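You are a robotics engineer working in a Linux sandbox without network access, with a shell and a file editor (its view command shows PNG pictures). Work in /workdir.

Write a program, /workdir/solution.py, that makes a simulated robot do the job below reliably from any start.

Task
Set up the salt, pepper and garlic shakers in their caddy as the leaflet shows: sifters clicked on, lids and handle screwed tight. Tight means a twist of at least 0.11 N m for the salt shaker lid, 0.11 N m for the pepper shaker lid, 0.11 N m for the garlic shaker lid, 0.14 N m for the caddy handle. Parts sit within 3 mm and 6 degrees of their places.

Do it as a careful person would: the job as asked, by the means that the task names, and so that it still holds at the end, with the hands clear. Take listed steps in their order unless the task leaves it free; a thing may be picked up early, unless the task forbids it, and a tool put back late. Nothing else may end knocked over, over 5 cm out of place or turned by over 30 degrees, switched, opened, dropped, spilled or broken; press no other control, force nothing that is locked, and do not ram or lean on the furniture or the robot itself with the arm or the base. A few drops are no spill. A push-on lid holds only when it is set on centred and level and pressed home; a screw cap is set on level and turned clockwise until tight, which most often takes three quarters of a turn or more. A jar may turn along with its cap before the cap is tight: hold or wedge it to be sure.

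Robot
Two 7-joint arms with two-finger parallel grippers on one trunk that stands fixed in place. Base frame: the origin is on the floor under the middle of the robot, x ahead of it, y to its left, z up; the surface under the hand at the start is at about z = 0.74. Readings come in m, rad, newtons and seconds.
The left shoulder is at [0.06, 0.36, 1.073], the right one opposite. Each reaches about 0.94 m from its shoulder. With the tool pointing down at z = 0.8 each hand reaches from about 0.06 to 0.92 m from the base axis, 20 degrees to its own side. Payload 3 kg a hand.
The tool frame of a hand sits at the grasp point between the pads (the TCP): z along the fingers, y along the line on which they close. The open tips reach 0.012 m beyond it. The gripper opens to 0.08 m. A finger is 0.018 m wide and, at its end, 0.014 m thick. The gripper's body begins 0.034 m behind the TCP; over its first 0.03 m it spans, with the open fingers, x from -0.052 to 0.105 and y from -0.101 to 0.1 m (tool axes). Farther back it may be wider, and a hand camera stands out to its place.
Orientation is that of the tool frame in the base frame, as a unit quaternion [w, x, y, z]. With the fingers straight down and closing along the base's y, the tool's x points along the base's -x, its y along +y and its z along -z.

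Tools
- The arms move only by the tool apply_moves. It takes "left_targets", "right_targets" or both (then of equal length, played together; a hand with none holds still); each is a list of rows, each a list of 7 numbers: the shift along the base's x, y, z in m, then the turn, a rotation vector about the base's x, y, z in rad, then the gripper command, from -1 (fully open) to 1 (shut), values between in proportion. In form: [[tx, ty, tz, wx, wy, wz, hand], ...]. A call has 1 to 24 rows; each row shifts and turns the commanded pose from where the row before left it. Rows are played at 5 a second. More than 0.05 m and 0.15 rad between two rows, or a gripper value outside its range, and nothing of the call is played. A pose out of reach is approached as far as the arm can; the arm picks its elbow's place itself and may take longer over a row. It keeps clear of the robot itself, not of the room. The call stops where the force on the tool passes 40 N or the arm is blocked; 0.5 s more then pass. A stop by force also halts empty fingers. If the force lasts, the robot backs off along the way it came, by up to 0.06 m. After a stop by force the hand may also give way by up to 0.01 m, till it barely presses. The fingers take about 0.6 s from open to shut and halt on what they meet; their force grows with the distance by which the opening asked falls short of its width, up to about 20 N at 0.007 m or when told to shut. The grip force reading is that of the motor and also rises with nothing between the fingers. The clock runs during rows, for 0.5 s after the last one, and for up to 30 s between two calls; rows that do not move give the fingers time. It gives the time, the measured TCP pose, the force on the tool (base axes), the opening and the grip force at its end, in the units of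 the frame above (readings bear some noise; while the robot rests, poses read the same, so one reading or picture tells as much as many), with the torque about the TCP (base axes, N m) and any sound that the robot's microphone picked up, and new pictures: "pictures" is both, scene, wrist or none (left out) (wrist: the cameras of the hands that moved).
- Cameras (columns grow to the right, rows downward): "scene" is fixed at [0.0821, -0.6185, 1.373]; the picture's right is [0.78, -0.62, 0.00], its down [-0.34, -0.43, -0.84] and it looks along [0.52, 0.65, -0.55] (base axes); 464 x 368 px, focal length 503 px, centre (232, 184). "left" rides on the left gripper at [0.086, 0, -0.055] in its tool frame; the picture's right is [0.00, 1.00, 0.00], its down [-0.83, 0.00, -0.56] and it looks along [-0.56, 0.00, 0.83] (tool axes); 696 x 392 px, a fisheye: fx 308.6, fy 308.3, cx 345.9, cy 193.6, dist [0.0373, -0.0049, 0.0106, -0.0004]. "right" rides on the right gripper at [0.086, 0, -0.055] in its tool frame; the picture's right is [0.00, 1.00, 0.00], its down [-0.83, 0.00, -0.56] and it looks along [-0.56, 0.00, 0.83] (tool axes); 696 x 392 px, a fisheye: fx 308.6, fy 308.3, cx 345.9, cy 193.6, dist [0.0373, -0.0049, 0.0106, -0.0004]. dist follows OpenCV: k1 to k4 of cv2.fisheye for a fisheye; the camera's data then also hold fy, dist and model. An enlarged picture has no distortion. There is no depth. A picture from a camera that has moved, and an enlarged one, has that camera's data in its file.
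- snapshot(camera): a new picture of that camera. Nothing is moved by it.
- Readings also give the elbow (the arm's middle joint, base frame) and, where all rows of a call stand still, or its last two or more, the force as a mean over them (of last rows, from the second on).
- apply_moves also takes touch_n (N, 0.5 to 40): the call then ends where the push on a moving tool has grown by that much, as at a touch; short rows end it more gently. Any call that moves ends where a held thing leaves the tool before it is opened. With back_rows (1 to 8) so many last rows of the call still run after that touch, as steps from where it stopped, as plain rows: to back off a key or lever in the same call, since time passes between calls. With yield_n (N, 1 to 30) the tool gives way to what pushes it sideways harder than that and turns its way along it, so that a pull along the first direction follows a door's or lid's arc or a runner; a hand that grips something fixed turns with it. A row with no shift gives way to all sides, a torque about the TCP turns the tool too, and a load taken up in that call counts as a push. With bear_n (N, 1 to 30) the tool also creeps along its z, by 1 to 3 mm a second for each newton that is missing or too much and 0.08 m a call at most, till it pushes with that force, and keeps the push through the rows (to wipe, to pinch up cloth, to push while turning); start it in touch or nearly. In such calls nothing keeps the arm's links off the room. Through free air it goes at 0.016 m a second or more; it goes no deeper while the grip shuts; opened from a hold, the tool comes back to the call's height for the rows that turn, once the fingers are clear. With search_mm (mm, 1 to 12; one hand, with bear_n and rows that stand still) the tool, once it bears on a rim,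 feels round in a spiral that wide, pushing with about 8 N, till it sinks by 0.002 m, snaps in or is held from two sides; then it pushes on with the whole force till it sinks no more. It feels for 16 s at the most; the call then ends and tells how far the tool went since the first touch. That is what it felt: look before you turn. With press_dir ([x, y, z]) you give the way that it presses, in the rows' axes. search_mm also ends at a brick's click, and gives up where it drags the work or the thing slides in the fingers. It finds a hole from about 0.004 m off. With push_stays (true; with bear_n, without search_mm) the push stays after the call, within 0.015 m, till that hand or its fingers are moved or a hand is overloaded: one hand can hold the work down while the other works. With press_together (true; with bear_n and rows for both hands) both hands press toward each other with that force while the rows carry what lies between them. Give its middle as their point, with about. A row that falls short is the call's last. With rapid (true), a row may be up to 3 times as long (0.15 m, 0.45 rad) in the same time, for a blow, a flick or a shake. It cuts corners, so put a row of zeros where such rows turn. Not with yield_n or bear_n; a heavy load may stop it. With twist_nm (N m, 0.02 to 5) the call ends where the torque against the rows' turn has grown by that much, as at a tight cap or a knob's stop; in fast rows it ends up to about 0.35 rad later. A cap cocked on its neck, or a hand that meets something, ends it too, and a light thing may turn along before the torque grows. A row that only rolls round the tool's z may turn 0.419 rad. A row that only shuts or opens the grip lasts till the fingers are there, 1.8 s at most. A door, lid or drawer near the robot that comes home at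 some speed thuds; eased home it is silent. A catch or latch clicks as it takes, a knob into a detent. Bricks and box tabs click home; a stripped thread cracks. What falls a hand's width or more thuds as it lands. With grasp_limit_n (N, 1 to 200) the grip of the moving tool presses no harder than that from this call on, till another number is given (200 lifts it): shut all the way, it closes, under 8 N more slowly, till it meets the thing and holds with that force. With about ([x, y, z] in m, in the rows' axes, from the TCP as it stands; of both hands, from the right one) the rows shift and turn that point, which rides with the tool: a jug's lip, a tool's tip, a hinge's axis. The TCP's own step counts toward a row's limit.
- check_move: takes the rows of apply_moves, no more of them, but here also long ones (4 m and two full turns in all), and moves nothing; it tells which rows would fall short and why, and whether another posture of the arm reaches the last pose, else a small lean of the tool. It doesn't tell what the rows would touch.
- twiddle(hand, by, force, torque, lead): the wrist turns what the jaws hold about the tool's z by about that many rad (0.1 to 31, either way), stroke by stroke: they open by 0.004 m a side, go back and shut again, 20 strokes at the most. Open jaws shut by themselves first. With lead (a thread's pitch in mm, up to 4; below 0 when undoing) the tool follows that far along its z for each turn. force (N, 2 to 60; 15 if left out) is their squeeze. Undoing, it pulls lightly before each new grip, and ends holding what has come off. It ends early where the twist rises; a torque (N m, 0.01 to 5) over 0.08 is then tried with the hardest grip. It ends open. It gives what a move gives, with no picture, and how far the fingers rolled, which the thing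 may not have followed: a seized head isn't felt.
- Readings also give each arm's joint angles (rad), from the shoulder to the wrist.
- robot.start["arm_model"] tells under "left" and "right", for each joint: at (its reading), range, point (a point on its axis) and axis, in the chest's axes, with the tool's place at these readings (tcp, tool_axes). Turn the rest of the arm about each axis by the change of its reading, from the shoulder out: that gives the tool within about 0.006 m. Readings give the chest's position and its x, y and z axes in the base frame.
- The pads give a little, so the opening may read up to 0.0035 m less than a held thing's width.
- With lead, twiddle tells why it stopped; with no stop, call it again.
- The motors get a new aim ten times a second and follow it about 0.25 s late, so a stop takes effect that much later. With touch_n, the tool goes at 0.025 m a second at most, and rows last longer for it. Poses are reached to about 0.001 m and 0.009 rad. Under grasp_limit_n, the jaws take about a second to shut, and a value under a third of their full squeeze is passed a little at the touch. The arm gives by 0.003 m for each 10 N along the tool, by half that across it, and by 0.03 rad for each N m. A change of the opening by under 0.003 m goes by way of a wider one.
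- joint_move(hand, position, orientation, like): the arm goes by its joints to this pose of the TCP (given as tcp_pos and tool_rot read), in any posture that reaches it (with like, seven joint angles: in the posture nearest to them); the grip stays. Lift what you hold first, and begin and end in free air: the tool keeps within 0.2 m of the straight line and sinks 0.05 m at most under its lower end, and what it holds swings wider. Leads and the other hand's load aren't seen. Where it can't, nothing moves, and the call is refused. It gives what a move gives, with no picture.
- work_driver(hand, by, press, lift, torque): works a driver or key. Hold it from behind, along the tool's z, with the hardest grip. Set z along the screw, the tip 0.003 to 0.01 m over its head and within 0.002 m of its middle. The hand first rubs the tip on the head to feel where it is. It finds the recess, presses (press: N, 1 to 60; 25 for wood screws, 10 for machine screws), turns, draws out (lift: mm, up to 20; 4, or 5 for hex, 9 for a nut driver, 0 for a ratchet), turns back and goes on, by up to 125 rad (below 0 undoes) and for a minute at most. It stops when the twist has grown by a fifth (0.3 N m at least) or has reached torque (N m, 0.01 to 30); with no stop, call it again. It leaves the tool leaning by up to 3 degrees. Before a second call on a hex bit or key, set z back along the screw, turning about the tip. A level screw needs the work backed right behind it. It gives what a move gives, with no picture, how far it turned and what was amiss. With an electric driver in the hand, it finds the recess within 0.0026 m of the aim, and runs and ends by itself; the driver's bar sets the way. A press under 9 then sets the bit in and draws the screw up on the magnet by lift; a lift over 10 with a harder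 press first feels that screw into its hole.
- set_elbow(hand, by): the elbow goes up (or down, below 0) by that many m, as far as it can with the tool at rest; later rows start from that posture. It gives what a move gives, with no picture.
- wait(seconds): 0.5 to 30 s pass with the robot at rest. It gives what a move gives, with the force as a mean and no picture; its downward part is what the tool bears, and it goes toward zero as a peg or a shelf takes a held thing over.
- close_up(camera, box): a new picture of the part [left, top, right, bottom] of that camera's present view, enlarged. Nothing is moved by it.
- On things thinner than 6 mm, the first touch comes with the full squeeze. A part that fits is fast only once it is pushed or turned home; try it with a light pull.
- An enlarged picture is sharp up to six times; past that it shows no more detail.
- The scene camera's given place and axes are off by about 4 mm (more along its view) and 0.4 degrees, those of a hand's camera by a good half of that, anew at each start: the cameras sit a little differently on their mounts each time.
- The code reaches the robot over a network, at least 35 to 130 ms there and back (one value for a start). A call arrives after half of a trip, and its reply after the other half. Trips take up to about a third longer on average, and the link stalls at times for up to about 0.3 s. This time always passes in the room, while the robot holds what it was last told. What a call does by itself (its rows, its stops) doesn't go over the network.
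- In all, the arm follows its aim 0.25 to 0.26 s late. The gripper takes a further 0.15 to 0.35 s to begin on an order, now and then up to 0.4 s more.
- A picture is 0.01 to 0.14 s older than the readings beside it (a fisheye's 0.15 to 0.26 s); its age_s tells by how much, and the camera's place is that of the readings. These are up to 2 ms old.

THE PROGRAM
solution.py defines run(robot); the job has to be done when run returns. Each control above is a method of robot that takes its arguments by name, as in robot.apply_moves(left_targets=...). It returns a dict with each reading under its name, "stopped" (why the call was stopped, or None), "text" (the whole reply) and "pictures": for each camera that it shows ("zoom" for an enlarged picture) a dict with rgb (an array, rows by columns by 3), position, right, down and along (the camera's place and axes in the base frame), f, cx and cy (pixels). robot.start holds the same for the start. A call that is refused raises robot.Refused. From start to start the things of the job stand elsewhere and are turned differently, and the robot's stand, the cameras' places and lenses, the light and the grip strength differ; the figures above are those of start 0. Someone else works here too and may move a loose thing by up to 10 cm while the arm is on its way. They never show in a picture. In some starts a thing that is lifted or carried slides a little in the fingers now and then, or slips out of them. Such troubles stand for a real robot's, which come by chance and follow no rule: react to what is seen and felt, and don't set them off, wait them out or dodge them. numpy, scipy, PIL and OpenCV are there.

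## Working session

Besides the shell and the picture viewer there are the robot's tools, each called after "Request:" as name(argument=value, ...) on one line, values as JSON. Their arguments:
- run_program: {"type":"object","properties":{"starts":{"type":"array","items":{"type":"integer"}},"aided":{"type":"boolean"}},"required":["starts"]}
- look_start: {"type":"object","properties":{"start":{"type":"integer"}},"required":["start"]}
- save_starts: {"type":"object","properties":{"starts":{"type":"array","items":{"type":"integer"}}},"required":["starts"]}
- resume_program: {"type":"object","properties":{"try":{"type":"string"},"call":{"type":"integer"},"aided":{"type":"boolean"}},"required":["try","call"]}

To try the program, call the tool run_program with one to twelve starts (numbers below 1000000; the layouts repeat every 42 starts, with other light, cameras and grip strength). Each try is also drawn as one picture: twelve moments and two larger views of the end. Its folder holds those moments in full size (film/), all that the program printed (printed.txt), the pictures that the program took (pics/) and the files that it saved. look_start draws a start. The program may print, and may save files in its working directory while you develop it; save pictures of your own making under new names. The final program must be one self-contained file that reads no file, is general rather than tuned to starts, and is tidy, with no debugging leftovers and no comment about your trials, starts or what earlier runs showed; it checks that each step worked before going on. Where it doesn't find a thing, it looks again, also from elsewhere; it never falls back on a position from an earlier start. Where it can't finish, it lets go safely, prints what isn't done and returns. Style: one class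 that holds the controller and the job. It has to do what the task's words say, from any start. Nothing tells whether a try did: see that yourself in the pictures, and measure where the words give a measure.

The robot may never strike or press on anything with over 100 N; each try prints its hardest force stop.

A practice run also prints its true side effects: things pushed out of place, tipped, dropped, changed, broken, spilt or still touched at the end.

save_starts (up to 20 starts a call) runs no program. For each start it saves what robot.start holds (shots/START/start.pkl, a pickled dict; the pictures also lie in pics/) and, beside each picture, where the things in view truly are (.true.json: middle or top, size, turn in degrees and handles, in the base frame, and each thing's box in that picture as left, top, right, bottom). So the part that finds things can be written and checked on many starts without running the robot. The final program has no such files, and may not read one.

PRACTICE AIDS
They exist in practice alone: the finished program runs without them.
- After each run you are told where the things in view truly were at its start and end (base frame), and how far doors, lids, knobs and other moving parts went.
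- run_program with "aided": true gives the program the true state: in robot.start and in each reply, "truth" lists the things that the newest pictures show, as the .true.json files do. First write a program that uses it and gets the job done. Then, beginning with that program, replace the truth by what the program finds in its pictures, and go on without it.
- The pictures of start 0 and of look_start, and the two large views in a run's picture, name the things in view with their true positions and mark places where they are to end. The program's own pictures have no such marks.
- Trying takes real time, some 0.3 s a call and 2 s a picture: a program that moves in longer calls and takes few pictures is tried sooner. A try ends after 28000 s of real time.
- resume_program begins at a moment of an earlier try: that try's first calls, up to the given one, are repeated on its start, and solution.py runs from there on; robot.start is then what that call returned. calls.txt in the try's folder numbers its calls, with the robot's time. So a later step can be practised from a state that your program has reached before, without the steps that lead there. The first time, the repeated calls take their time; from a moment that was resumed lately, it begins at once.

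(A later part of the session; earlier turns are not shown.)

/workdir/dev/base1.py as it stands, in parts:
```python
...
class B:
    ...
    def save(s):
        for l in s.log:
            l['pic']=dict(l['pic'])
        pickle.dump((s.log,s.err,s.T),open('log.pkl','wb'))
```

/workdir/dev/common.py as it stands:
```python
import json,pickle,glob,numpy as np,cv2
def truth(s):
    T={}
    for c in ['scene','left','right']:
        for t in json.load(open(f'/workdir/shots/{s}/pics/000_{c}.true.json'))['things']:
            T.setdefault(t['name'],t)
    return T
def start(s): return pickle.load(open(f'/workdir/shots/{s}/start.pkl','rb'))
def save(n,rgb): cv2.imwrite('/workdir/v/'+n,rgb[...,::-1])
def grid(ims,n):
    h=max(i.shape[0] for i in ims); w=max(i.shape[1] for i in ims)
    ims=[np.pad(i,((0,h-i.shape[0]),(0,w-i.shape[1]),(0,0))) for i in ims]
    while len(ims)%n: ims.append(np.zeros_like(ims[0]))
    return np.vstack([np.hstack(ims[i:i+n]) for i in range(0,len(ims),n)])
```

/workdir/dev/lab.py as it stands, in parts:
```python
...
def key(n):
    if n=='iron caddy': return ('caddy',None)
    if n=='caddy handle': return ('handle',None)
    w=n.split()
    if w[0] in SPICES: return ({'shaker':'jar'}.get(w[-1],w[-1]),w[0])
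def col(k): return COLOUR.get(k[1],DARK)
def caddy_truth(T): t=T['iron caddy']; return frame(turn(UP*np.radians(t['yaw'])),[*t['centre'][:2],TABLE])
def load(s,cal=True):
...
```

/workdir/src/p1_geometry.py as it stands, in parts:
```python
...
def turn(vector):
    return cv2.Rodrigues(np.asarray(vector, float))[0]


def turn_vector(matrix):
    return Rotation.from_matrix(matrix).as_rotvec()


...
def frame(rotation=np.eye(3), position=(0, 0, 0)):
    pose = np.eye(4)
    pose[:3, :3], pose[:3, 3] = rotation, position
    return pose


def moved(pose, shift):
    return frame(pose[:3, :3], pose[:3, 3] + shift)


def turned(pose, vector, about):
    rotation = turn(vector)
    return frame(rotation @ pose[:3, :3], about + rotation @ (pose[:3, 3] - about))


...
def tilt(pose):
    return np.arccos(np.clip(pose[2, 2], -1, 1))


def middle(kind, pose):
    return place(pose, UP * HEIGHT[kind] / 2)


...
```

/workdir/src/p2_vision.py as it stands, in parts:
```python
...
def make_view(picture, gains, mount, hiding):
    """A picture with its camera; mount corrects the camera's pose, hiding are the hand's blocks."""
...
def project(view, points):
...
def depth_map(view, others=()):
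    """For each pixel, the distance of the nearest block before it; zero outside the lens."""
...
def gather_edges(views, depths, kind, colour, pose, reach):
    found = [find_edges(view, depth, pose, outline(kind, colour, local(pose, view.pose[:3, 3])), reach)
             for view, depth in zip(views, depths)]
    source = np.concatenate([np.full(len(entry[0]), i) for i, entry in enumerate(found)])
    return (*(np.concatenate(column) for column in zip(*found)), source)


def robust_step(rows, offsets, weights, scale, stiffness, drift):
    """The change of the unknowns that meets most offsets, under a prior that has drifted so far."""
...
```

View /workdir/v/a.png

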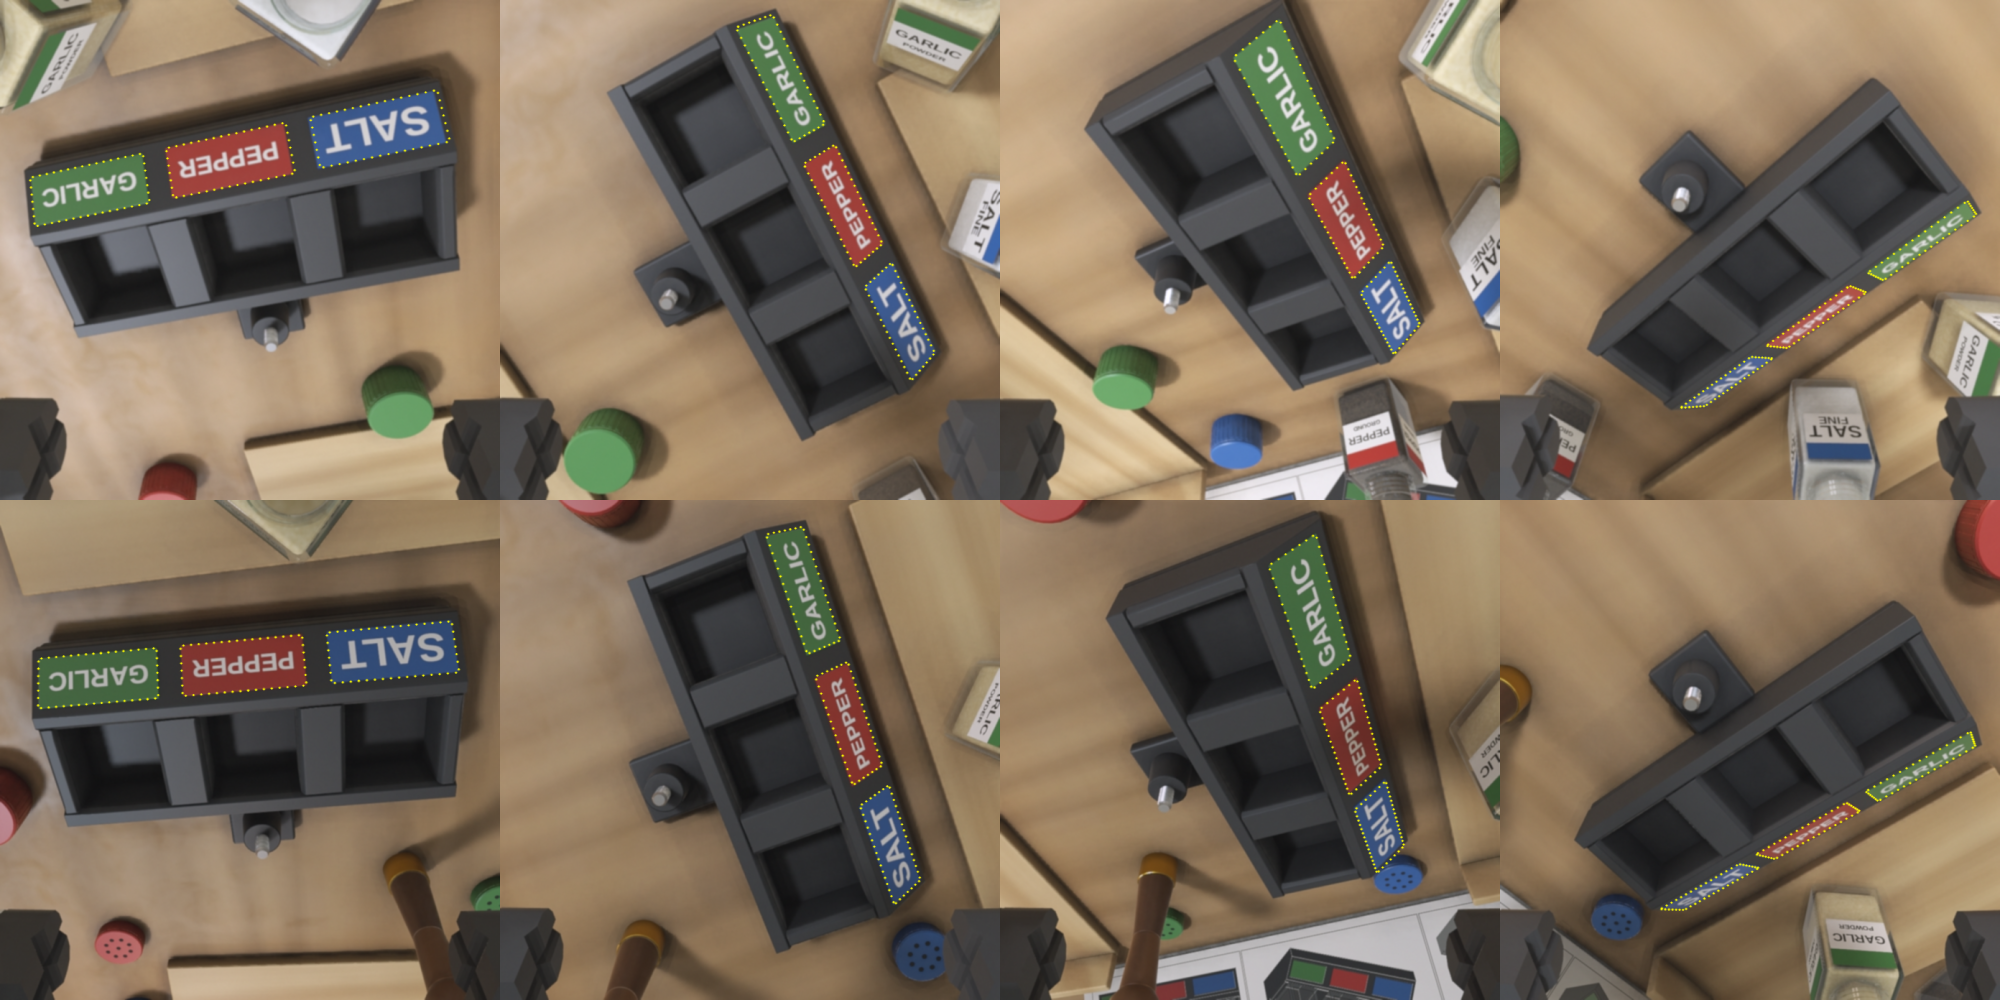

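```bash
cd /workdir/dev; cat > t3.py <<'E'
from lab import *
np.set_printoptions(precision=1)
for s in (0,2,10,19,34,35):
    log,T,M=load(s); C=caddy_truth(T)
    for h,(m,c,q) in M.items():
        print(s,h,'caddy at',C[:2,3]*1e3,(c[:3,3]-C[:3,3])*1e3,np.degrees(turn_vector(c[:3,:3]@C[:3,:3].T))[2].round(2))
        for n,t in T.items():
            k=key(n)
            if not k or k[0] not in('lid','sifter') or t['tilt']>2: continue
            V=[l['view'] for l in log if l['hand']==h and l['tag']==n]
            if not V: continue
            P0=frame(np.eye(3),np.array(t['centre'])-UP*HEIGHT[k[0]]/2)
            P,q,cnt=fit(V,[depth_map(v) for v in V],k[0],col(k),P0,(5,3,2,1,1))
            print('    ',n.ljust(18),P0[:2,3]*1e3,'d',(middle(k[0],P)-t['centre'])*1e3,'tilt %.1f q %.2f'%(np.degrees(tilt(P)),q))
E
python3 t3.py; python3 - <<'E'
import pickle,numpy as np
np.set_printoptions(precision=6,suppress=True)
for s in (0,2,10,19,34,35):
    d=pickle.load(open(f'/workdir/shots/{s}/start.pkl','rb')); print(s,d['chest position'],np.ravel(d['chest axes']),d['left_tcp_pos'],d['left_tool_rot'],d['pictures']['left']['position'],d['pictures']['left']['along'])
E
```

```text
0 left caddy at [630. -25.] [ 0.1  0.7 -0. ] 0.12
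0 right caddy at [630. -25.] [ 1.1  0.2 -0. ] -0.27
     salt shaker lid    [ 766. -243.] d [ 0.3 -0.2  0.5] tilt 3.1 q 0.61
     pepper sifter      [510. -74.] d [-0.1  1.   0.3] tilt 0.8 q 0.96
     pepper shaker lid  [ 695. -256.] d [-0.2  0.4  1.1] tilt 1.8 q 0.92
     garlic sifter      [ 439. -158.] d [ 0.7  0.5 -0.2] tilt 0.8 q 0.91
     garlic shaker lid  [754. -20.] d [0.2 0.5 0.6] tilt 0.9 q 0.88
2 left caddy at [635.   1.] [-0.8 -0.5 -0. ] 0.58
     garlic shaker lid  [795.  50.] d [ 0.4 -0.  -0.6] tilt 1.0 q 0.89
2 right caddy at [635.   1.] [-0.4 -1.  -0. ] -0.39
     salt sifter        [ 660. -204.] d [-0.2 -0.6  0.3] tilt 1.7 q 0.80
     salt shaker lid    [ 705. -325.] d [-1.2 -0.1  0.9] tilt 3.1 q 0.65
     pepper sifter      [758. -26.] d [-0.9 -0.5  1.4] tilt 0.9 q 0.93
     pepper shaker lid  [765. -98.] d [-0.3 -0.2  0.9] tilt 0.4 q 0.98
     garlic sifter      [ 545. -351.] d [-0.8 -0.5  1.4] tilt 1.9 q 0.88
10 left caddy at [582.  72.] [ 0.5 -2.2  0. ] -0.21
10 right caddy at [582.  72.] [ 0.4 -0.9 -0. ] 0.27
     salt sifter        [ 648. -212.] d [ 0.3 -0.5  2. ] tilt 3.6 q 0.67
     salt shaker lid    [765. -43.] d [0.4 0.  1.4] tilt 1.5 q 0.73
     pepper shaker lid  [ 468. -127.] d [ 0.3 -0.2  0.8] tilt 1.9 q 0.98
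     garlic sifter      [ 515. -236.] d [ 0.7 -0.1  1. ] tilt 1.3 q 0.87
     garlic shaker lid  [649. -69.] d [ 0.9 -0.7  1. ] tilt 2.0 q 0.79
19 left caddy at [640. 129.] [-0.2 -2.2 -0. ] 0.0
     salt sifter        [799. 181.] d [-0.6 -0.5  1.2] tilt 6.4 q 0.52
     pepper shaker lid  [476. 108.] d [-0.6 -0.4  1.5] tilt 1.5 q 0.97
19 right caddy at [640. 129.] [ 0.4 -1.6  0. ] -0.54
     salt shaker lid    [ 517. -114.] d [ 0.7  0.2 -0.3] tilt 1.0 q 0.72
     pepper sifter      [523. -24.] d [ 0.4  0.6 -0.2] tilt 0.2 q 0.99
     garlic sifter      [794. -12.] d [ 0.5 -0.4  0.1] tilt 0.7 q 0.82
     garlic shaker lid  [ 640. -232.] d [ 0.5 -0.4 -0.4] tilt 2.2 q 0.75
34 left caddy at [751.  25.] [-0.8  2.8  0. ] 0.8
     pepper sifter      [541.  86.] d [-1.2  1.5  0.7] tilt 1.8 q 0.96
34 right caddy at [751.  25.] [ 0.4  2.3 -0. ] 0.57
     salt sifter        [568. -10.] d [-0.7  1.7  3.1] tilt 2.6 q 0.76
     salt shaker lid    [543. -81.] d [0.6 2.3 1.1] tilt 2.8 q 0.82
     pepper shaker lid  [ 730. -296.] d [0.6 1.4 1.6] tilt 4.5 q 0.81
     garlic sifter      [ 819. -184.] d [0.  1.5 2. ] tilt 1.8 q 0.82
     garlic shaker lid  [ 652. -281.] d [0.2 1.1 1.7] tilt 3.8 q 0.82
35 left caddy at [762. -11.] [ 0.8  1.3 -0. ] -0.48
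35 right caddy at [762. -11.] [-0.3  1.4 -0. ] -0.29
     salt shaker lid    [ 769. -286.] d [ 1.   1.  -0.2] tilt 3.0 q 0.65
     pepper sifter      [ 869. -342.] d [ 1.8  0.7 -0.5] tilt 0.3 q 0.90
     garlic sifter      [600. -49.] d [0.9 0.1 0.2] tilt 1.2 q 0.87
     garlic shaker lid  [ 866. -259.] d [0.6 0.5 1.3] tilt 0.3 q 0.67
0 [0.0001, -0.0, 1.0731] [ 1.      0.0004  0.     -0.0004  1.      0.      0.      0.      1.    ] [0.6193, 0.2011, 1.014] [0.0, 0.0, 1.0, 0.0] [0.5329 0.2015 1.0681] [ 0.5628  0.0011 -0.8267]
2 [-0.0, 0.0001, 1.0732] [1. 0. 0. 0. 1. 0. 0. 0. 1.] [0.5136, 0.0972, 1.0944] [0.0, 0.0, 1.0, 0.0] [0.4271 0.0981 1.1483] [ 0.5604 -0.0014 -0.8283]
10 [-0.0002, 0.0, 1.073] [ 1.      0.0004  0.     -0.0004  1.      0.      0.      0.      1.    ] [0.5699, 0.152, 1.0114] [0.0, 0.0, 1.0, 0.0] [0.4844 0.1509 1.0657] [ 0.5628 -0.0003 -0.8265]
19 [0.0, -0.0001, 1.073] [1. 0. 0. 0. 1. 0. 0. 0. 1.] [0.5784, 0.3075, 1.062] [0.0, 0.0, 1.0, 0.0] [0.4927 0.3065 1.1161] [ 0.5615 -0.001  -0.8275]
34 [0.0001, -0.0001, 1.0729] [ 1.      0.0004  0.     -0.0004  1.      0.      0.      0.      1.    ] [0.47, 0.2321, 1.0634] [0.0, 0.0, 1.0, 0.0] [0.3839 0.233  1.1176] [ 0.5618  0.0013 -0.8273]
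35 [-0.0, -0.0, 1.073] [ 1.      0.0004  0.     -0.0004  1.      0.      0.      0.      1.    ] [0.6456, 0.238, 1.0598] [0.0, 0.0, 1.0, 0.0] [0.5607 0.2385 1.114 ] [ 0.5625 -0.0002 -0.8268]
```

```bash
cd /workdir/dev; cat > t4.py <<'E'
from lab import *
np.set_printoptions(precision=1)
NOM=frame(np.column_stack([[0,1,0],[-0.8267,0,-0.5628],[-0.5628,0,0.8267]]),[0.086,0,-0.055])
for s in (19,34):
    log,T,M=load(s,False)
    for h in SIDE:
        for l in [l for l in log if l['hand']==h][:9]:
            D=np.linalg.inv(l['tool']@NOM)@l['view'].given
            print(s,h,l['tag'],D[:3,3]*1e3,turn_vector(D[:3,:3])*1e3,l['pic']['age_s'],l['pic']['f'],l['pic']['cx'],l['pic']['cy'])
E
python3 t4.py
```

```text
19 left survey [-1.   0.1  0.9] [2.2 1.  0.1] 0.202 308.6 345.9 193.6
19 left survey [-0.5  0.5  1.3] [ 1.2 -2.2 -1.1] 0.201 308.6 345.9 193.6
19 left survey [-0.6 -0.4  0.9] [1.6 0.4 2.2] 0.175 308.6 345.9 193.6
19 left caddy [0.1 0.6 1.2] [-0.6 -2.1  1.1] 0.178 704.6 354.8 351.2
19 left caddy [-0.9  0.6  0.9] [ 1.6 -2.4  1. ] 0.182 706.1 346.1 348.2
19 left caddy [-0.7 -0.2  1.1] [ 3.  -2.5  1.2] 0.179 706.1 350.4 348.2
19 left caddy [-0.2 -0.5  0.8] [ 2.3 -0.7 -0.3] 0.197 709.7 347.6 349.6
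19 left caddy handle [-0.8  0.7  1. ] [ 1.3 -1.1  0.7] 0.181 916.4 345.8 346.4
19 left caddy handle [-0.7 -0.3  0.9] [ 0.7 -0.9  1.9] 0.177 925.1 349.3 351.6
19 right survey [-0.3  0.   0.9] [ 1.6 -1.5  1.6] 0.226 308.6 345.9 193.6
19 right survey [-0.1 -0.3  0.8] [0.7 0.5 2.3] 0.225 308.6 345.9 193.6
19 right survey [-0.3  0.3  0.7] [ 2.6  0.4 -0. ] 0.232 308.6 345.9 193.6
19 right caddy [0.  0.2 0.8] [ 0.9 -0.8  0.9] 0.204 715.6 344.7 349.6
19 right caddy [-0.4 -0.1  0.5] [2.2 0.4 1. ] 0.218 708.8 349.1 144.6
19 right caddy [-0.1 -0.2  1.1] [1.1 0.3 2.1] 0.215 710.1 347.6 345.3
19 right caddy [ 0.1 -0.4  0.9] [ 0.1 -1.8  1.6] 0.22 708.4 353.4 349.6
19 right garlic sifter [-0.4 -0.1  0.6] [ 1.  -0.4 -0.9] 0.212 2007.5 265.4 175.7
19 right garlic sifter [ 0.  -0.   1.1] [ 1.4 -0.1  1.8] 0.208 1979.5 420.8 255.0
34 left survey [ 0.9 -0.8  0.7] [0.5 1.8 0.9] 0.244 308.6 345.9 193.6
34 left survey [-0.2 -1.2  0.5] [ 0.1 -0.2 -1. ] 0.234 308.6 345.9 193.6
34 left survey [ 1.4 -0.4  1.1] [0.8 1.  0.9] 0.239 308.6 345.9 193.6
34 left caddy [-0.7 -1.3  0.2] [2.1 1.9 0.3] 0.227 702.7 317.1 340.8
34 left caddy [ 1.1 -1.2  0.8] [ 2.3 -1.2  0.7] 0.223 715.3 347.6 129.9
34 left caddy [ 1.  -0.8  0.6] [1.4 1.  0.1] 0.224 706.8 347.6 348.2
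34 left caddy [1.4 0.4 1.2] [-0.3  0.5  1.5] 0.253 709.0 350.4 346.8
34 left pepper sifter [-0.3 -1.1  0.4] [1.1 0.1 1.5] 0.237 1932.8 350.5 354.8
34 left pepper sifter [ 1.1 -0.6  0.8] [ 0.7 -0.7 -0.1] 0.224 1932.8 350.5 348.7
34 right survey [ 0.4 -0.1  0.7] [1.7 1.5 0.3] 0.243 308.6 345.9 193.6
34 right survey [ 0.4 -0.2  0.9] [-0.9  0.7 -0.1] 0.233 308.6 345.9 193.6
34 right survey [-0.  -0.4  0.9] [ 0.7 -0.3  1.2] 0.238 308.6 345.9 193.6
34 right caddy [-0.2 -0.1  0.3] [-0.4  0.6  2.1] 0.253 705.9 350.4 345.2
34 right caddy [ 0.3 -0.5  1.2] [ 0.5  1.6 -0.4] 0.248 748.6 350.7 107.9
34 right caddy [-0.1 -0.3  0.7] [0.9 2.  1.2] 0.256 706.1 348.9 348.2
34 right caddy [ 0.2 -0.   0.9] [-1.6 -0.8 -0.9] 0.252 704.9 381.1 342.2
34 right salt sifter [ 0.3 -1.   0.8] [ 0.1  1.  -0.6] 0.237 1930.4 363.4 355.2
34 right salt sifter [0.6 0.2 0.7] [-0.7  0.2  2.1] 0.247 1930.4 356.9 355.2
```

```bash
cd /workdir/dev; cat > t4.py <<'E'
from lab import *
np.set_printoptions(precision=2)
NOM=frame(np.column_stack([[0,1,0],[-0.8267,0,-0.5628],[-0.5628,0,0.8267]]),[0.086,0,-0.055])
for s in (0,2,10,19,34,35):
    log,T,M=load(s,False)
    for h in SIDE:
        L=[l for l in log if l['hand']==h]
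        A=np.vstack([np.hstack([np.eye(3),l['tool'][:3,:3]]) for l in L])
        b=np.concatenate([l['view'].given[:3,3]-(l['tool']@NOM)[:3,3] for l in L])
        w=np.concatenate([turn_vector(l['view'].given[:3,:3]@(l['tool']@NOM)[:3,:3].T) for l in L])
        x=np.linalg.lstsq(A,b,rcond=None)[0]; y=np.linalg.lstsq(A,w,rcond=None)[0]
        print(s,h,len(L),'pos world/tool',x*1e3,'res',(np.std(A@x-b)*1e3).round(2),'rot',y*1e3,(np.std(A@y-w)*1e3).round(2))
E
python3 t4.py
```

```text
0 left 13 pos world/tool [-0.72  0.23  0.67 -0.34  0.    1.35] res 0.15 rot [ 1.21  0.06 -1.31 -0.36 -0.01 -0.88] 0.88
0 right 21 pos world/tool [-0.36 -0.   -0.15 -0.46 -0.04  0.47] res 0.19 rot [ 0.68 -0.43  0.58 -0.3   0.26  0.98] 0.74
2 left 13 pos world/tool [-0.78  0.69 -0.31 -0.19  0.04  0.57] res 0.15 rot [-0.13  1.74 -1.55  0.8   1.04 -0.39] 0.88
2 right 21 pos world/tool [-0.27 -0.05  0.18 -0.41  0.    0.97] res 0.16 rot [-0.82  2.68  0.6  -0.06  0.41  1.48] 0.79
10 left 13 pos world/tool [ 0.02 -0.86  0.14 -0.54 -0.17  0.87] res 0.15 rot [-0.58 -1.14  1.17  0.3   0.52  0.65] 0.75
10 right 21 pos world/tool [ 0.15 -0.28 -0.32 -0.5   0.03  0.37] res 0.18 rot [-1.28 -1.07 -1.14 -0.33  0.55 -1.57] 0.71
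19 left 19 pos world/tool [-0.08 -0.81 -1.1  -0.36 -0.09 -0.38] res 0.16 rot [-0.16  1.56 -0.15  0.02  0.44  1.09] 0.71
19 right 15 pos world/tool [ 0.12 -0.24  0.13 -0.42  0.05  0.86] res 0.15 rot [-0.03  0.93  0.6  -0.22  0.67  1.57] 0.89
34 left 15 pos world/tool [-0.67  1.2   0.85 -0.61 -0.07  1.68] res 0.25 rot [ 0.85  0.24  0.8  -0.06  0.61  1.34] 0.94
34 right 19 pos world/tool [-0.33  0.17 -0.23 -0.32 -0.05  0.54] res 0.21 rot [ 0.91  0.44  1.45 -0.41  0.39  1.66] 0.82
35 left 13 pos world/tool [ 0.71  0.56 -0.2  -0.53 -0.06  0.46] res 0.19 rot [ 0.44 -0.25 -1.7   0.5   0.59  0.28] 0.84
35 right 21 pos world/tool [-0.16  0.23 -0.22 -0.63 -0.04  0.47] res 0.18 rot [0.55 0.1  1.74 0.06 0.15 3.1 ] 0.76
```

```bash
cd /workdir/dev; cat > t5.py <<'E'
from lab import *
np.set_printoptions(precision=1)
def cal2(views,caddy,sig):
    K=np.diag(np.array(sig)**-2.0); D=[depth_map(v) for v in views]; drift=np.zeros(15)
    for v in views: v.pose=v.given
    for reach in (8,5,3,2,1,1,.6,.6):
        P,N,o,cl,px,_,src=gather_edges(views,D,'caddy',None,caddy,reach*MM)
        C=np.array([v.pose for v in views])[src]; X=np.cross(P-C[:,:3,3],N)
        rows=np.hstack([N,np.cross(P-caddy[:3,3],N),*[-np.einsum('ni,nij->nj',a,C[:,:3,:3]) for a in (N,X)],-X])
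        sc=np.maximum(reach*MM/2.5,px); st=robust_step(rows,o,cl/sc**2,sc,K,drift)
        caddy,drift=moved(turned(caddy,st[3:6],caddy[:3,3]),st[:3]),drift+st
        for v in views: v.pose=turned(v.given,drift[12:],v.given[:3,3])@frame(turn(drift[9:12]),drift[6:9])
    return drift,np.median(abs(o-rows@st)[cl>.5])*1e3
e=1e-6
for s in S:
    log,T,M=load(s,False); C=caddy_truth(T)
    for h in SIDE:
        V=[l['view'] for l in log if l['hand']==h and l['tag']=='caddy']; out=[]
        for sig in ([.03,.03,e,e,e,.5]+[.003]*3+[.005]*3+[e]*3, [.03,.03,.01,e,e,.5]+[e]*6+[.01]*3, [.03,.03,.01,e,e,.5]+[.003]*3+[.005]*3+[.005]*3):
            d,r=cal2(V,C,sig); out.append(r)
            if len(out)==2: d2=d
        print(s,h,'res %.3f %.3f %.3f'%tuple(out),'world only: caddy',d2[[0,1,2,5]]*1e3,d2[12:]*1e3,'| all',d[[0,1,2,5]]*1e3,d[6:9]*1e3,d[9:12]*1e3,d[12:]*1e3)
E
python3 t5.py
```

```text
0 left res 0.108 0.060 0.042 world only: caddy [ -1.   -0.6  -2.4 -11.9] [-3.7  2.9 -8.8] | all [ 0.8 -0.1 -0.2  0.2] [-2.   1.4 -1. ] [0.1 0.7 1.8] [-3.1 -2.5  4.8]
0 right res 0.066 0.060 0.048 world only: caddy [-0.7  1.1 -2.3  4.4] [4.8 7.2 5.9] | all [ 1.7  1.7 -1.5 -1.7] [ 0.6  0.8 -0.4] [1.9 1.9 0. ] [ 5.4 -2.1 -0.6]
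2 left res 0.122 0.063 0.048 world only: caddy [ 0.8 -0.3 -1.6 20.8] [-0.3 -6.  21.4] | all [ 0.2 -1.6 -0.4  1.2] [ 2.5  2.  -1. ] [4.4 0.9 1.9] [-3.7 -3.5  2.9]
2 right res 0.096 0.049 0.051 world only: caddy [ 0.6 -0.  -1.4  1. ] [ 3.4 -3.4  1.2] | all [ 0.5 -0.1 -0.8 -2.7] [ 1.   0.7 -1.3] [ 1.7 -2.  -0.2] [ 3.5 -3.6 -1.9]
10 left res 0.132 0.162 0.185 world only: caddy [ 1.7 -1.6 -0.1 -3.8] [ 2.1 -4.8 -0.5] | all [-0.3 -0.8 -0.8  2. ] [-0.6 -2.  -1.8] [-6.1 -2.   3.5] [3.1 1.7 6.9]
10 right res 0.117 0.254 0.061 world only: caddy [ 2.1 -5.3 -4.9  2.1] [-13.7  -3.   -2.7] | all [-0.6 -2.8 -3.5 -1.7] [ 1.8 -1.   3.3] [-5.8 -1.7  0.6] [-5.2  3.2 -4. ]
11 left res 0.119 0.105 0.103 world only: caddy [  0.7  -2.7   1.3 -18. ] [ -4.2  -7.  -10.3] | all [ 0.1 -1.3 -0.1 -5.6] [ 0.1 -0.4  0. ] [ 1.1 -5.5 -4.8] [ 0.6 -4.7 -0.7]
11 right res 0.102 0.096 0.059 world only: caddy [-1.5 -1.7 -2.3 -4.4] [ 2.6  2.4 -2.7] | all [ -1.   -2.7   0.4 -11.1] [ 2.7 -0.2 -2.2] [-6.9 -6.1  2.2] [-3.6  3.2 -4.4]
16 left res 0.139 0.083 0.062 world only: caddy [ 3.  -5.7 -3.5  9.5] [-21.2 -21.5   6.1] | all [-3.7  1.8  1.   5.4] [ 0.9  5.4 -2.4] [ 2.9 -0.7 -2.7] [4.3 8.6 4.9]
16 right res 0.091 0.140 0.051 world only: caddy [  0.8   1.3  -1.8 -20.8] [  5.   -9.2 -14.8] | all [-1.5  0.3  1.7 -8.2] [-1.9  1.7 -4. ] [-1.6 -1.8  2.9] [0.5 0.8 2.2]
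19 left res 0.229 0.101 0.066 world only: caddy [  1.2 -14.4   1.5 -25.4] [-37.1  -2.3 -23.8] | all [-0.3 -4.8 -3.8 -8.5] [ 0.5 -5.7  1.9] [-3.7 -1.6  2.5] [-10.6   0.6  -4.6]
19 right res 0.064 0.113 0.058 world only: caddy [ 0.7 -1.1 -0.5  1.1] [ 2.5 -1.6  6.8] | all [ 0.4 -2.8  0.6 -6.9] [ 3.  -0.3 -1.1] [-4.1 -8.2  1.2] [-4.2  0.5  1.8]
23 left res 0.185 0.091 0.060 world only: caddy [ -3.8  -0.4  -2.  -24.5] [  3.3  10.3 -10.7] | all [ -3.9  -0.5  -1.4 -16.1] [ 0.5  0.5 -1.3] [ 0.4 -4.1 -3.3] [ 3.4 11.8 -5. ]
23 right res 0.072 0.111 0.040 world only: caddy [ 2.3  1.2 -0.2  2.1] [  6.2 -11.8  11.9] | all [-0.1 -0.1  1.9 -9. ] [ 1.1  0.6 -3.7] [-2.9  1.9  2.7] [ 0.9 -1.4  1. ]
25 left res 0.145 0.153 0.063 world only: caddy [ 2.  -1.2 -1.9  0.8] [-3.7 -2.8  3.8] | all [ 2.4 -1.1 -1.8  0.2] [0.3 1.6 1.4] [ 5.3 -0.4 -0.8] [-3.4 -2.9  2.2]
25 right res 0.094 0.200 0.055 world only: caddy [ 3.6 -0.4 -0.6 -5.3] [-3.4 -8.9 -5.4] | all [ 1.5  0.8 -1.8 -3.5] [-0.6 -1.1  0.9] [1.3 3.2 2.4] [ 2.2 -3.2 -4.1]
30 left res 0.086 0.115 0.053 world only: caddy [  3.6  -2.3  -1.4 -21. ] [-10.2 -19.1 -23.8] | all [ 0.4 -1.  -0.6 -5.4] [-2.2  1.8  5.3] [2.3 1.9 1.4] [-5.  -0.2 -8. ]
30 right res 0.154 0.047 0.094 world only: caddy [ 0.9  0.3 -2.5 -1.6] [ 1.9 -0.4 -4.2] | all [ 1.7  0.7  0.6 -9.3] [ 2.7  2.9 -2.8] [ 4.4 -6.8 -3.3] [  5.4  -3.4 -10.9]
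34 left res 0.073 0.218 0.055 world only: caddy [-0.3  8.7  2.7  6.9] [18.  -0.8  4.2] | all [-0.9  2.   0.5 20.7] [-1.8 -0.7 -0.3] [  4.5   3.3 -12.8] [-2.6  0.8  3. ]
34 right res 0.071 0.273 0.096 world only: caddy [-4.8 -3.8 -2.9 -7.5] [-13.7  16.2 -16.2] | all [-0.7 -0.  -1.  20.8] [-3.8  0.9  6.9] [-0.7  2.1 -4.4] [-6.5  1.5  5.7]
35 left res 0.066 0.101 0.049 world only: caddy [ -0.6   2.1  -3.8 -16.5] [  8.5   4.  -10.7] | all [  1.3   1.   -0.6 -10.6] [-0.6  2.3  3.5] [ 3.9 -2.6  2.6] [-1.1 -2.3 -0.2]
35 right res 0.060 0.147 0.056 world only: caddy [ 1.4  4.3  2.5 14.6] [ 7.1 -7.2 17.8] | all [-0.6  1.3 -0.8 -0.8] [ 2.1 -1.  -1.6] [ 2.6 -0.7 -0.2] [-0.1  0.6  3.5]
41 left res 0.133 0.121 0.077 world only: caddy [-1.   1.1  2.1 -8.6] [0.9 5.  3.2] | all [-1.5  1.5  2.6 -3.9] [ 1.5  0.6 -0.3] [ 0.3 -3.4 -8.8] [ 1.6  7.3 -0.9]
41 right res 0.114 0.206 0.079 world only: caddy [  3.4   1.8  -0.7 -15.4] [  5.8 -16.7  -2.9] | all [ -0.5   0.8   3.3 -20.5] [ 0.8  3.2 -5.3] [ 1.6 -6.  12.3] [ 1.2 -0.5  5. ]
```

```bash
cd /workdir/dev; cat > t6.py <<'E'
from lab import *
ims=[]
for s in (0,2,10,19,34,35):
    d=start(s)
    for h in SIDE:
        p=d['pictures'][h]; im=p['rgb']
        ims.append(cv2.resize(np.hstack([im[262:392,130:250],im[262:392,440:560]]),None,fx=2,fy=2,interpolation=cv2.INTER_CUBIC))
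        print(s,h,p['f'],p['cx'],p['cy'],d[h+'_opening'])
log,T,M=load(25,False)
g=[l['pic']['rgb'] for l in log if l['tag']=='gripper']
save('a.png',grid(ims,4)); save('b.png',grid(g,3))
E
python3 t6.py
```

```text
0 left 308.6 345.9 193.6 0.0798
0 right 308.6 345.9 193.6 0.0801
2 left 308.6 345.9 193.6 0.0799
2 right 308.6 345.9 193.6 0.08
10 left 308.6 345.9 193.6 0.0798
10 right 308.6 345.9 193.6 0.0801
19 left 308.6 345.9 193.6 0.0799
19 right 308.6 345.9 193.6 0.0797
34 left 308.6 345.9 193.6 0.0797
34 right 308.6 345.9 193.6 0.0798
35 left 308.6 345.9 193.6 0.0798
35 right 308.6 345.9 193.6 0.0802
```

View /workdir/v/a.png

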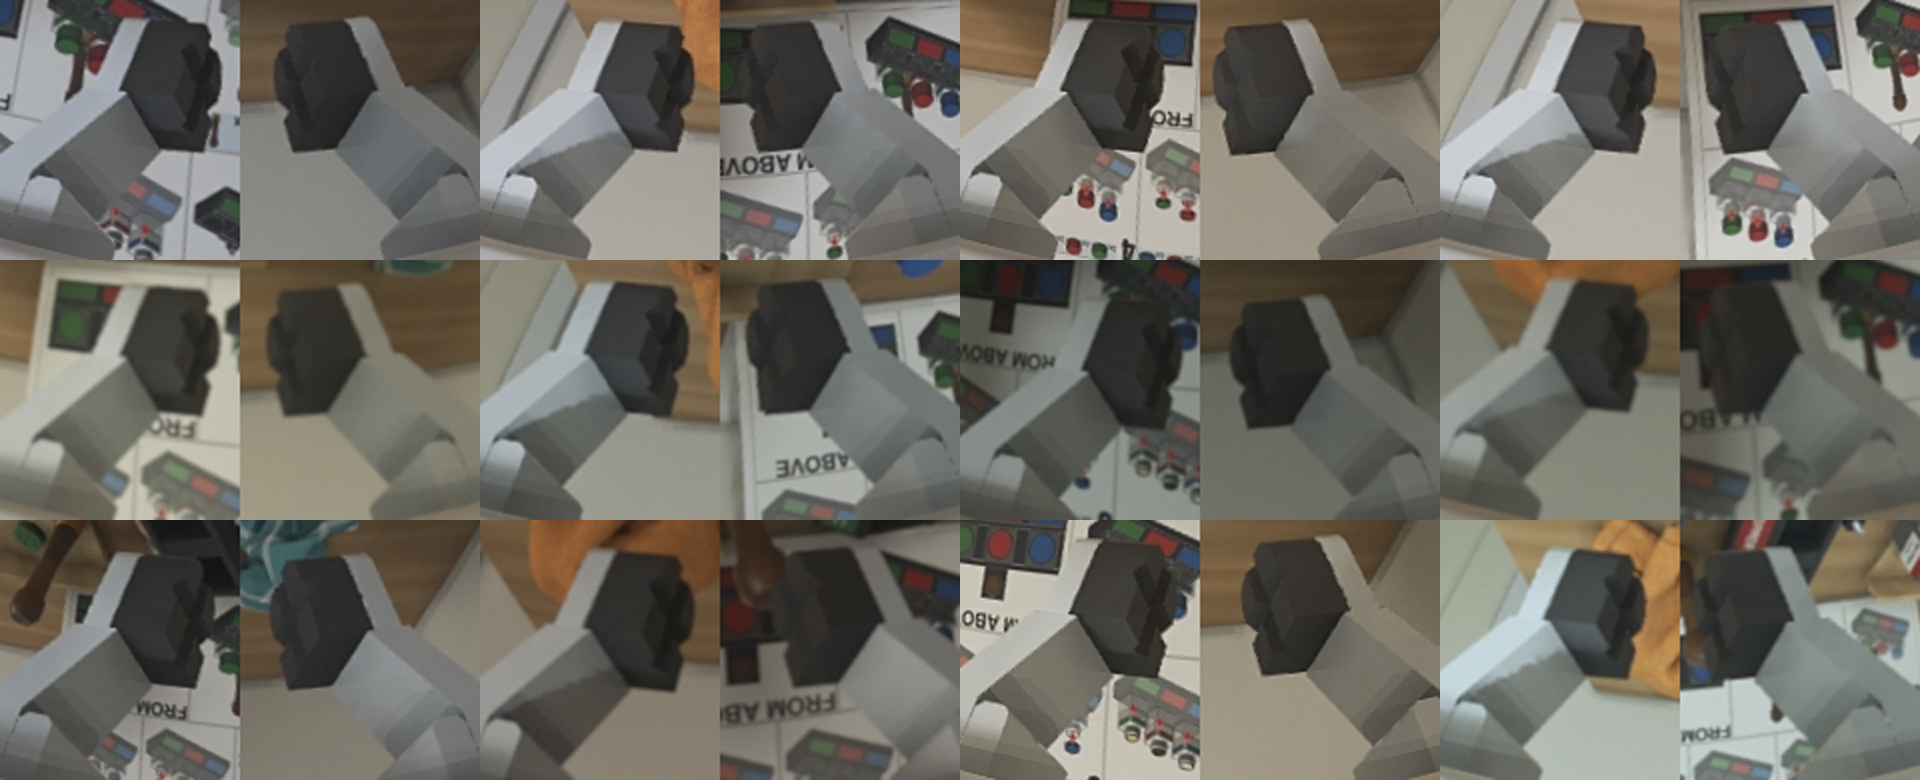

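```bash
cd /workdir/dev; cat > t7.py <<'E'
from lab import *
NOM=frame(np.column_stack([[0,1,0],[-0.8267,0,-0.5628],[-0.5628,0,0.8267]]),[0.086,0,-0.055])
# align all start pictures on the pads and average
ims=[]
for s in range(44):
    d=start(s)
    for h in SIDE: ims.append(d['pictures'][h]['rgb'].astype('f4'))
p=d['pictures']['left']
out=[]
for x0,x1 in((150,260),(432,542)):
    cr=lambda im,dx=0,dy=0: cv2.warpAffine(np.log(im+10),np.float32([[1/6,0,x0+dx-5/12],[0,1/6,255+dy-5/12]]),(660,660),flags=cv2.INTER_CUBIC|cv2.WARP_INVERSE_MAP)
    gr=lambda a: np.minimum(np.hypot(cv2.Sobel(a.mean(2),-1,1,0),cv2.Sobel(a.mean(2),-1,0,1)),0.4)
    sh=np.zeros((len(ims),2)); 
    for it in range(3):
        ref=np.mean([gr(cr(i,*s)) for i,s in zip(ims,sh)],0) if it else gr(cr(ims[3]))
        for k,i in enumerate(ims):
            m=cv2.matchTemplate(gr(cr(i)),ref[90:-90,90:-90],cv2.TM_CCOEFF_NORMED); y,x=np.unravel_index(m.argmax(),m.shape); sh[k]=(x-90)/6,(y-90)/6
        sh-=sh.mean(0)
    print(sh.std(0))
    a=np.exp(np.mean([cr(i,*s) for i,s in zip(ims,sh)],0))-10; im=np.clip(255*(a/170)**.6,0,255).astype('u1')
    np.save(f'pad{x0}.npy',a)
    v=make_view(p,1,np.eye(4),[]); v.pose=NOM; sg=-1 if x0<300 else 1
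    for y in (40,51):
        for A,B in [((9,-9),(9,12)),((9,-9),(-9,-9)),((9,12),(-9,12)),((-9,12),(-9,-9))]:
            P=np.linspace([A[0],y*sg,A[1]],[B[0],y*sg,B[1]],20)*MM
            for u in project(v,P): cv2.circle(im,tuple(np.round((u-[x0,255]+.5)*6-.5).astype(int).tolist()),1,(255,255,0),-1)
    out.append(im)
save('a.png',grid(out,2))
E
python3 t7.py
```

```text
[4.5805 4.524 ]
[5.2885 4.7317]
```

View /workdir/v/a.png

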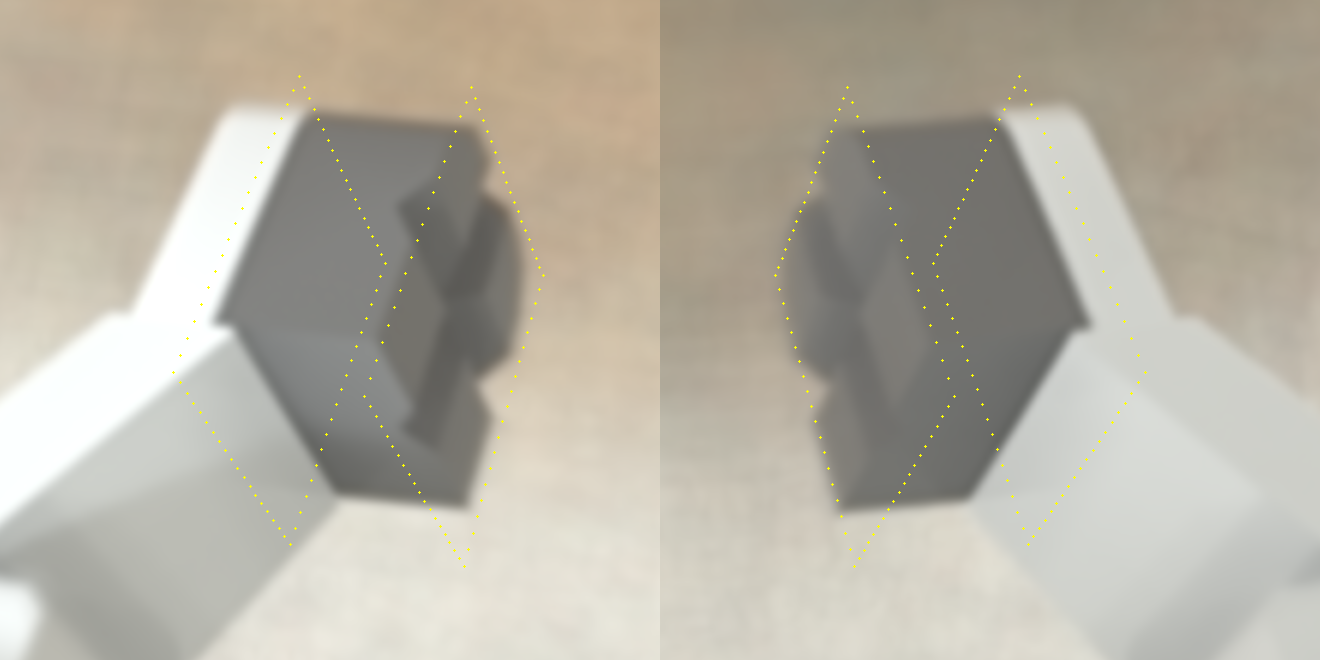

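```bash
cd /workdir/dev; cat > t4.py <<'E'
from lab import *
np.set_printoptions(precision=1)
NOM=frame(np.column_stack([[0,1,0],[-0.8267,0,-0.5628],[-0.5628,0,0.8267]]),[0.0856,0,-0.0543])
for s in (34,):
    log,T,M=load(s,False)
    for h in SIDE:
        for l in [l for l in log if l['hand']==h]:
            print(s,h,l['tool'][:3,3]*1e3,'yaw %.1f'%np.arctan2(-l['tool'][1,0],-l['tool'][0,0]),(l['view'].given[:3,3]-(l['tool']@NOM)[:3,3])*1e3,turn_vector(l['view'].given[:3,:3]@(l['tool']@NOM)[:3,:3].T)*1e3)
D=[]
for s in range(44):
    d=start(s); D.append([np.array(d['pictures'][h]['position'])-d[h+'_tcp_pos'] for h in SIDE])
D=np.array(D).reshape(44,6)*1e3; np.set_printoptions(precision=2); print(D.mean(0),D.std(0)); print(np.corrcoef(D.T))
A=np.array([[start(s)['pictures'][h]['along'] for h in SIDE] for s in range(44)]).reshape(-1,3); print(A.mean(0).round(5).tolist(),A.std(0)*1e3)
E
python3 t4.py
```

```text
34 left [ 420.5  339.7 1049.7] yaw -0.0 [-0.7  0.9 -0.3] [ 2.   0.5 -0.1]
34 left [ 619.7  359.8 1040.1] yaw -1.1 [-0.7  1.  -0.2] [-0.2  0.6  0.9]
34 left [ 620.1  199.2 1030.2] yaw 0.5 [-0.9  1.1 -0.3] [ 0.7  1.3 -0.6]
34 left [751.5  81.4 944.5] yaw -1.8 [-0.4  1.5 -0.1] [ 1.7 -2.2  0.6]
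34 left [681.7  57.2 953. ] yaw -0.4 [-0.6  1.5 -0.2] [ 0.1  2.6 -0.9]
34 left [670.9  63.5 930.4] yaw -0.5 [-0.2  1.2 -0.3] [1.3 0.9 0.6]
34 left [714.5 -15.6 944.7] yaw 0.9 [-0.6  1.4 -0.1] [ 1.   0.7 -1.1]
34 left [508.  127.7 928.2] yaw -0.9 [-0.9  0.7 -0.2] [ 1.4  0.1 -1.3]
34 left [468.4  86.9 921.9] yaw -0.0 [-0.4  1.1 -0.3] [-0.6  0.7 -0.3]
34 left [581.3 138.2 929. ] yaw -0.8 [-0.7  0.9  0.6] [ 1.4  2.9 -1.4]
34 left [550.5 101.4 923.9] yaw 0.1 [-0.7  1.2 -0.1] [ 2.2  0.5 -1.6]
34 left [758.7 311.1 926. ] yaw -0.5 [-0.9  0.4  0.1] [0.6 0.3 0.8]
34 left [755.1 281.8 923.1] yaw 0.4 [-0.2  1.6 -0.1] [ 0.  -0.  -1.6]
34 left [616.1 347.2 921.2] yaw -0.4 [-0.4  1.5 -0.3] [ 1.   2.2 -1.6]
34 left [599.8 318.  926. ] yaw 0.5 [-0.5  1.1 -0.3] [ 1.3 -0.2 -0.3]
34 right [ 418.9 -300.8 1048. ] yaw -0.0 [-0.   0.4  0. ] [1.5 1.7 0.3]
34 right [ 619.3 -329.3 1040.9] yaw 1.1 [-0.4  0.1 -0.1] [1.1 0.1 0.4]
34 right [ 619.9 -170.  1030.3] yaw -0.5 [-0.3  0.1 -0.2] [ 0.4  0.6 -1.2]
34 right [713.8  64.1 944.2] yaw -0.8 [-0.3  0.   0.5] [ 0.8 -1.4 -1.6]
34 right [657.7 -26.  952.9] yaw 0.5 [-0.5  0.1 -0.4] [1.  1.1 0.7]
34 right [673.7 -17.4 930.3] yaw 0.5 [-0.1 -0.2 -0.1] [1.6 1.9 0.3]
34 right [754.5 -31.1 944.5] yaw 1.8 [-0.2  0.  -0. ] [ 1.8 -0.7  0.4]
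34 right [516.6 -19.4 928.5] yaw 0.2 [-0.8  0.2 -0.5] [0.6 0.2 1. ]
34 right [535.6 -72.4 921.5] yaw 1.1 [-0.5  0.4  0.2] [ 1.2  0.9 -1.6]
34 right [496.  -85.  926.9] yaw 0.1 [-0.5  0.3  0.1] [0.7 1.3 0.7]
34 right [ 508.9 -135.6  921.6] yaw 1.0 [ 0.3  0.  -0.2] [ 0.9  1.1 -0.7]
34 right [ 759.6 -117.2  939.6] yaw -0.1 [-0.4  0.   0.4] [ 2.4  0.2 -0.1]
34 right [ 758.5 -147.   937.9] yaw 0.8 [-0.5 -0.1 -0.5] [ 1.1  1.5 -0.7]
34 right [ 732.8 -183.1  929.4] yaw -0.2 [-0.6  0.2 -0.2] [ 1.7 -0.1 -0.3]
34 right [ 731.8 -235.8  922.5] yaw 0.7 [-0.4  0.1  0.1] [ 0.5  2.2 -0.5]
34 right [ 609.6 -269.   928.4] yaw -0.3 [-0.5  0.2 -0.1] [ 0.7  1.9 -0.3]
34 right [ 603.9 -316.   923.3] yaw 0.6 [-0.3  0.2 -0.1] [-0.7  1.5 -1.9]
34 right [ 688.6 -281.5  928.2] yaw -0.3 [-0.3  0.1 -0.1] [0.9 0.2 1. ]
34 right [ 680.4 -329.4  923.4] yaw 0.6 [-0.6 -0.1  0. ] [ 0.5  1.7 -0.3]
[-85.68  -0.    54.19 -85.69  -0.04  54.27] [0.75 0.76 0.17 0.33 0.27 0.16]
[[ 1.   -0.19 -0.12  0.61  0.35 -0.08]
 [-0.19  1.    0.18 -0.67  0.6   0.25]
 [-0.12  0.18  1.   -0.01  0.01  0.13]
 [ 0.61 -0.67 -0.01  1.   -0.16 -0.18]
 [ 0.35  0.6   0.01 -0.16  1.   -0.08]
 [-0.08  0.25  0.13 -0.18 -0.08  1.  ]]
[0.56223, 0.00024, -0.82698] [0.81 0.98 0.56]
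```

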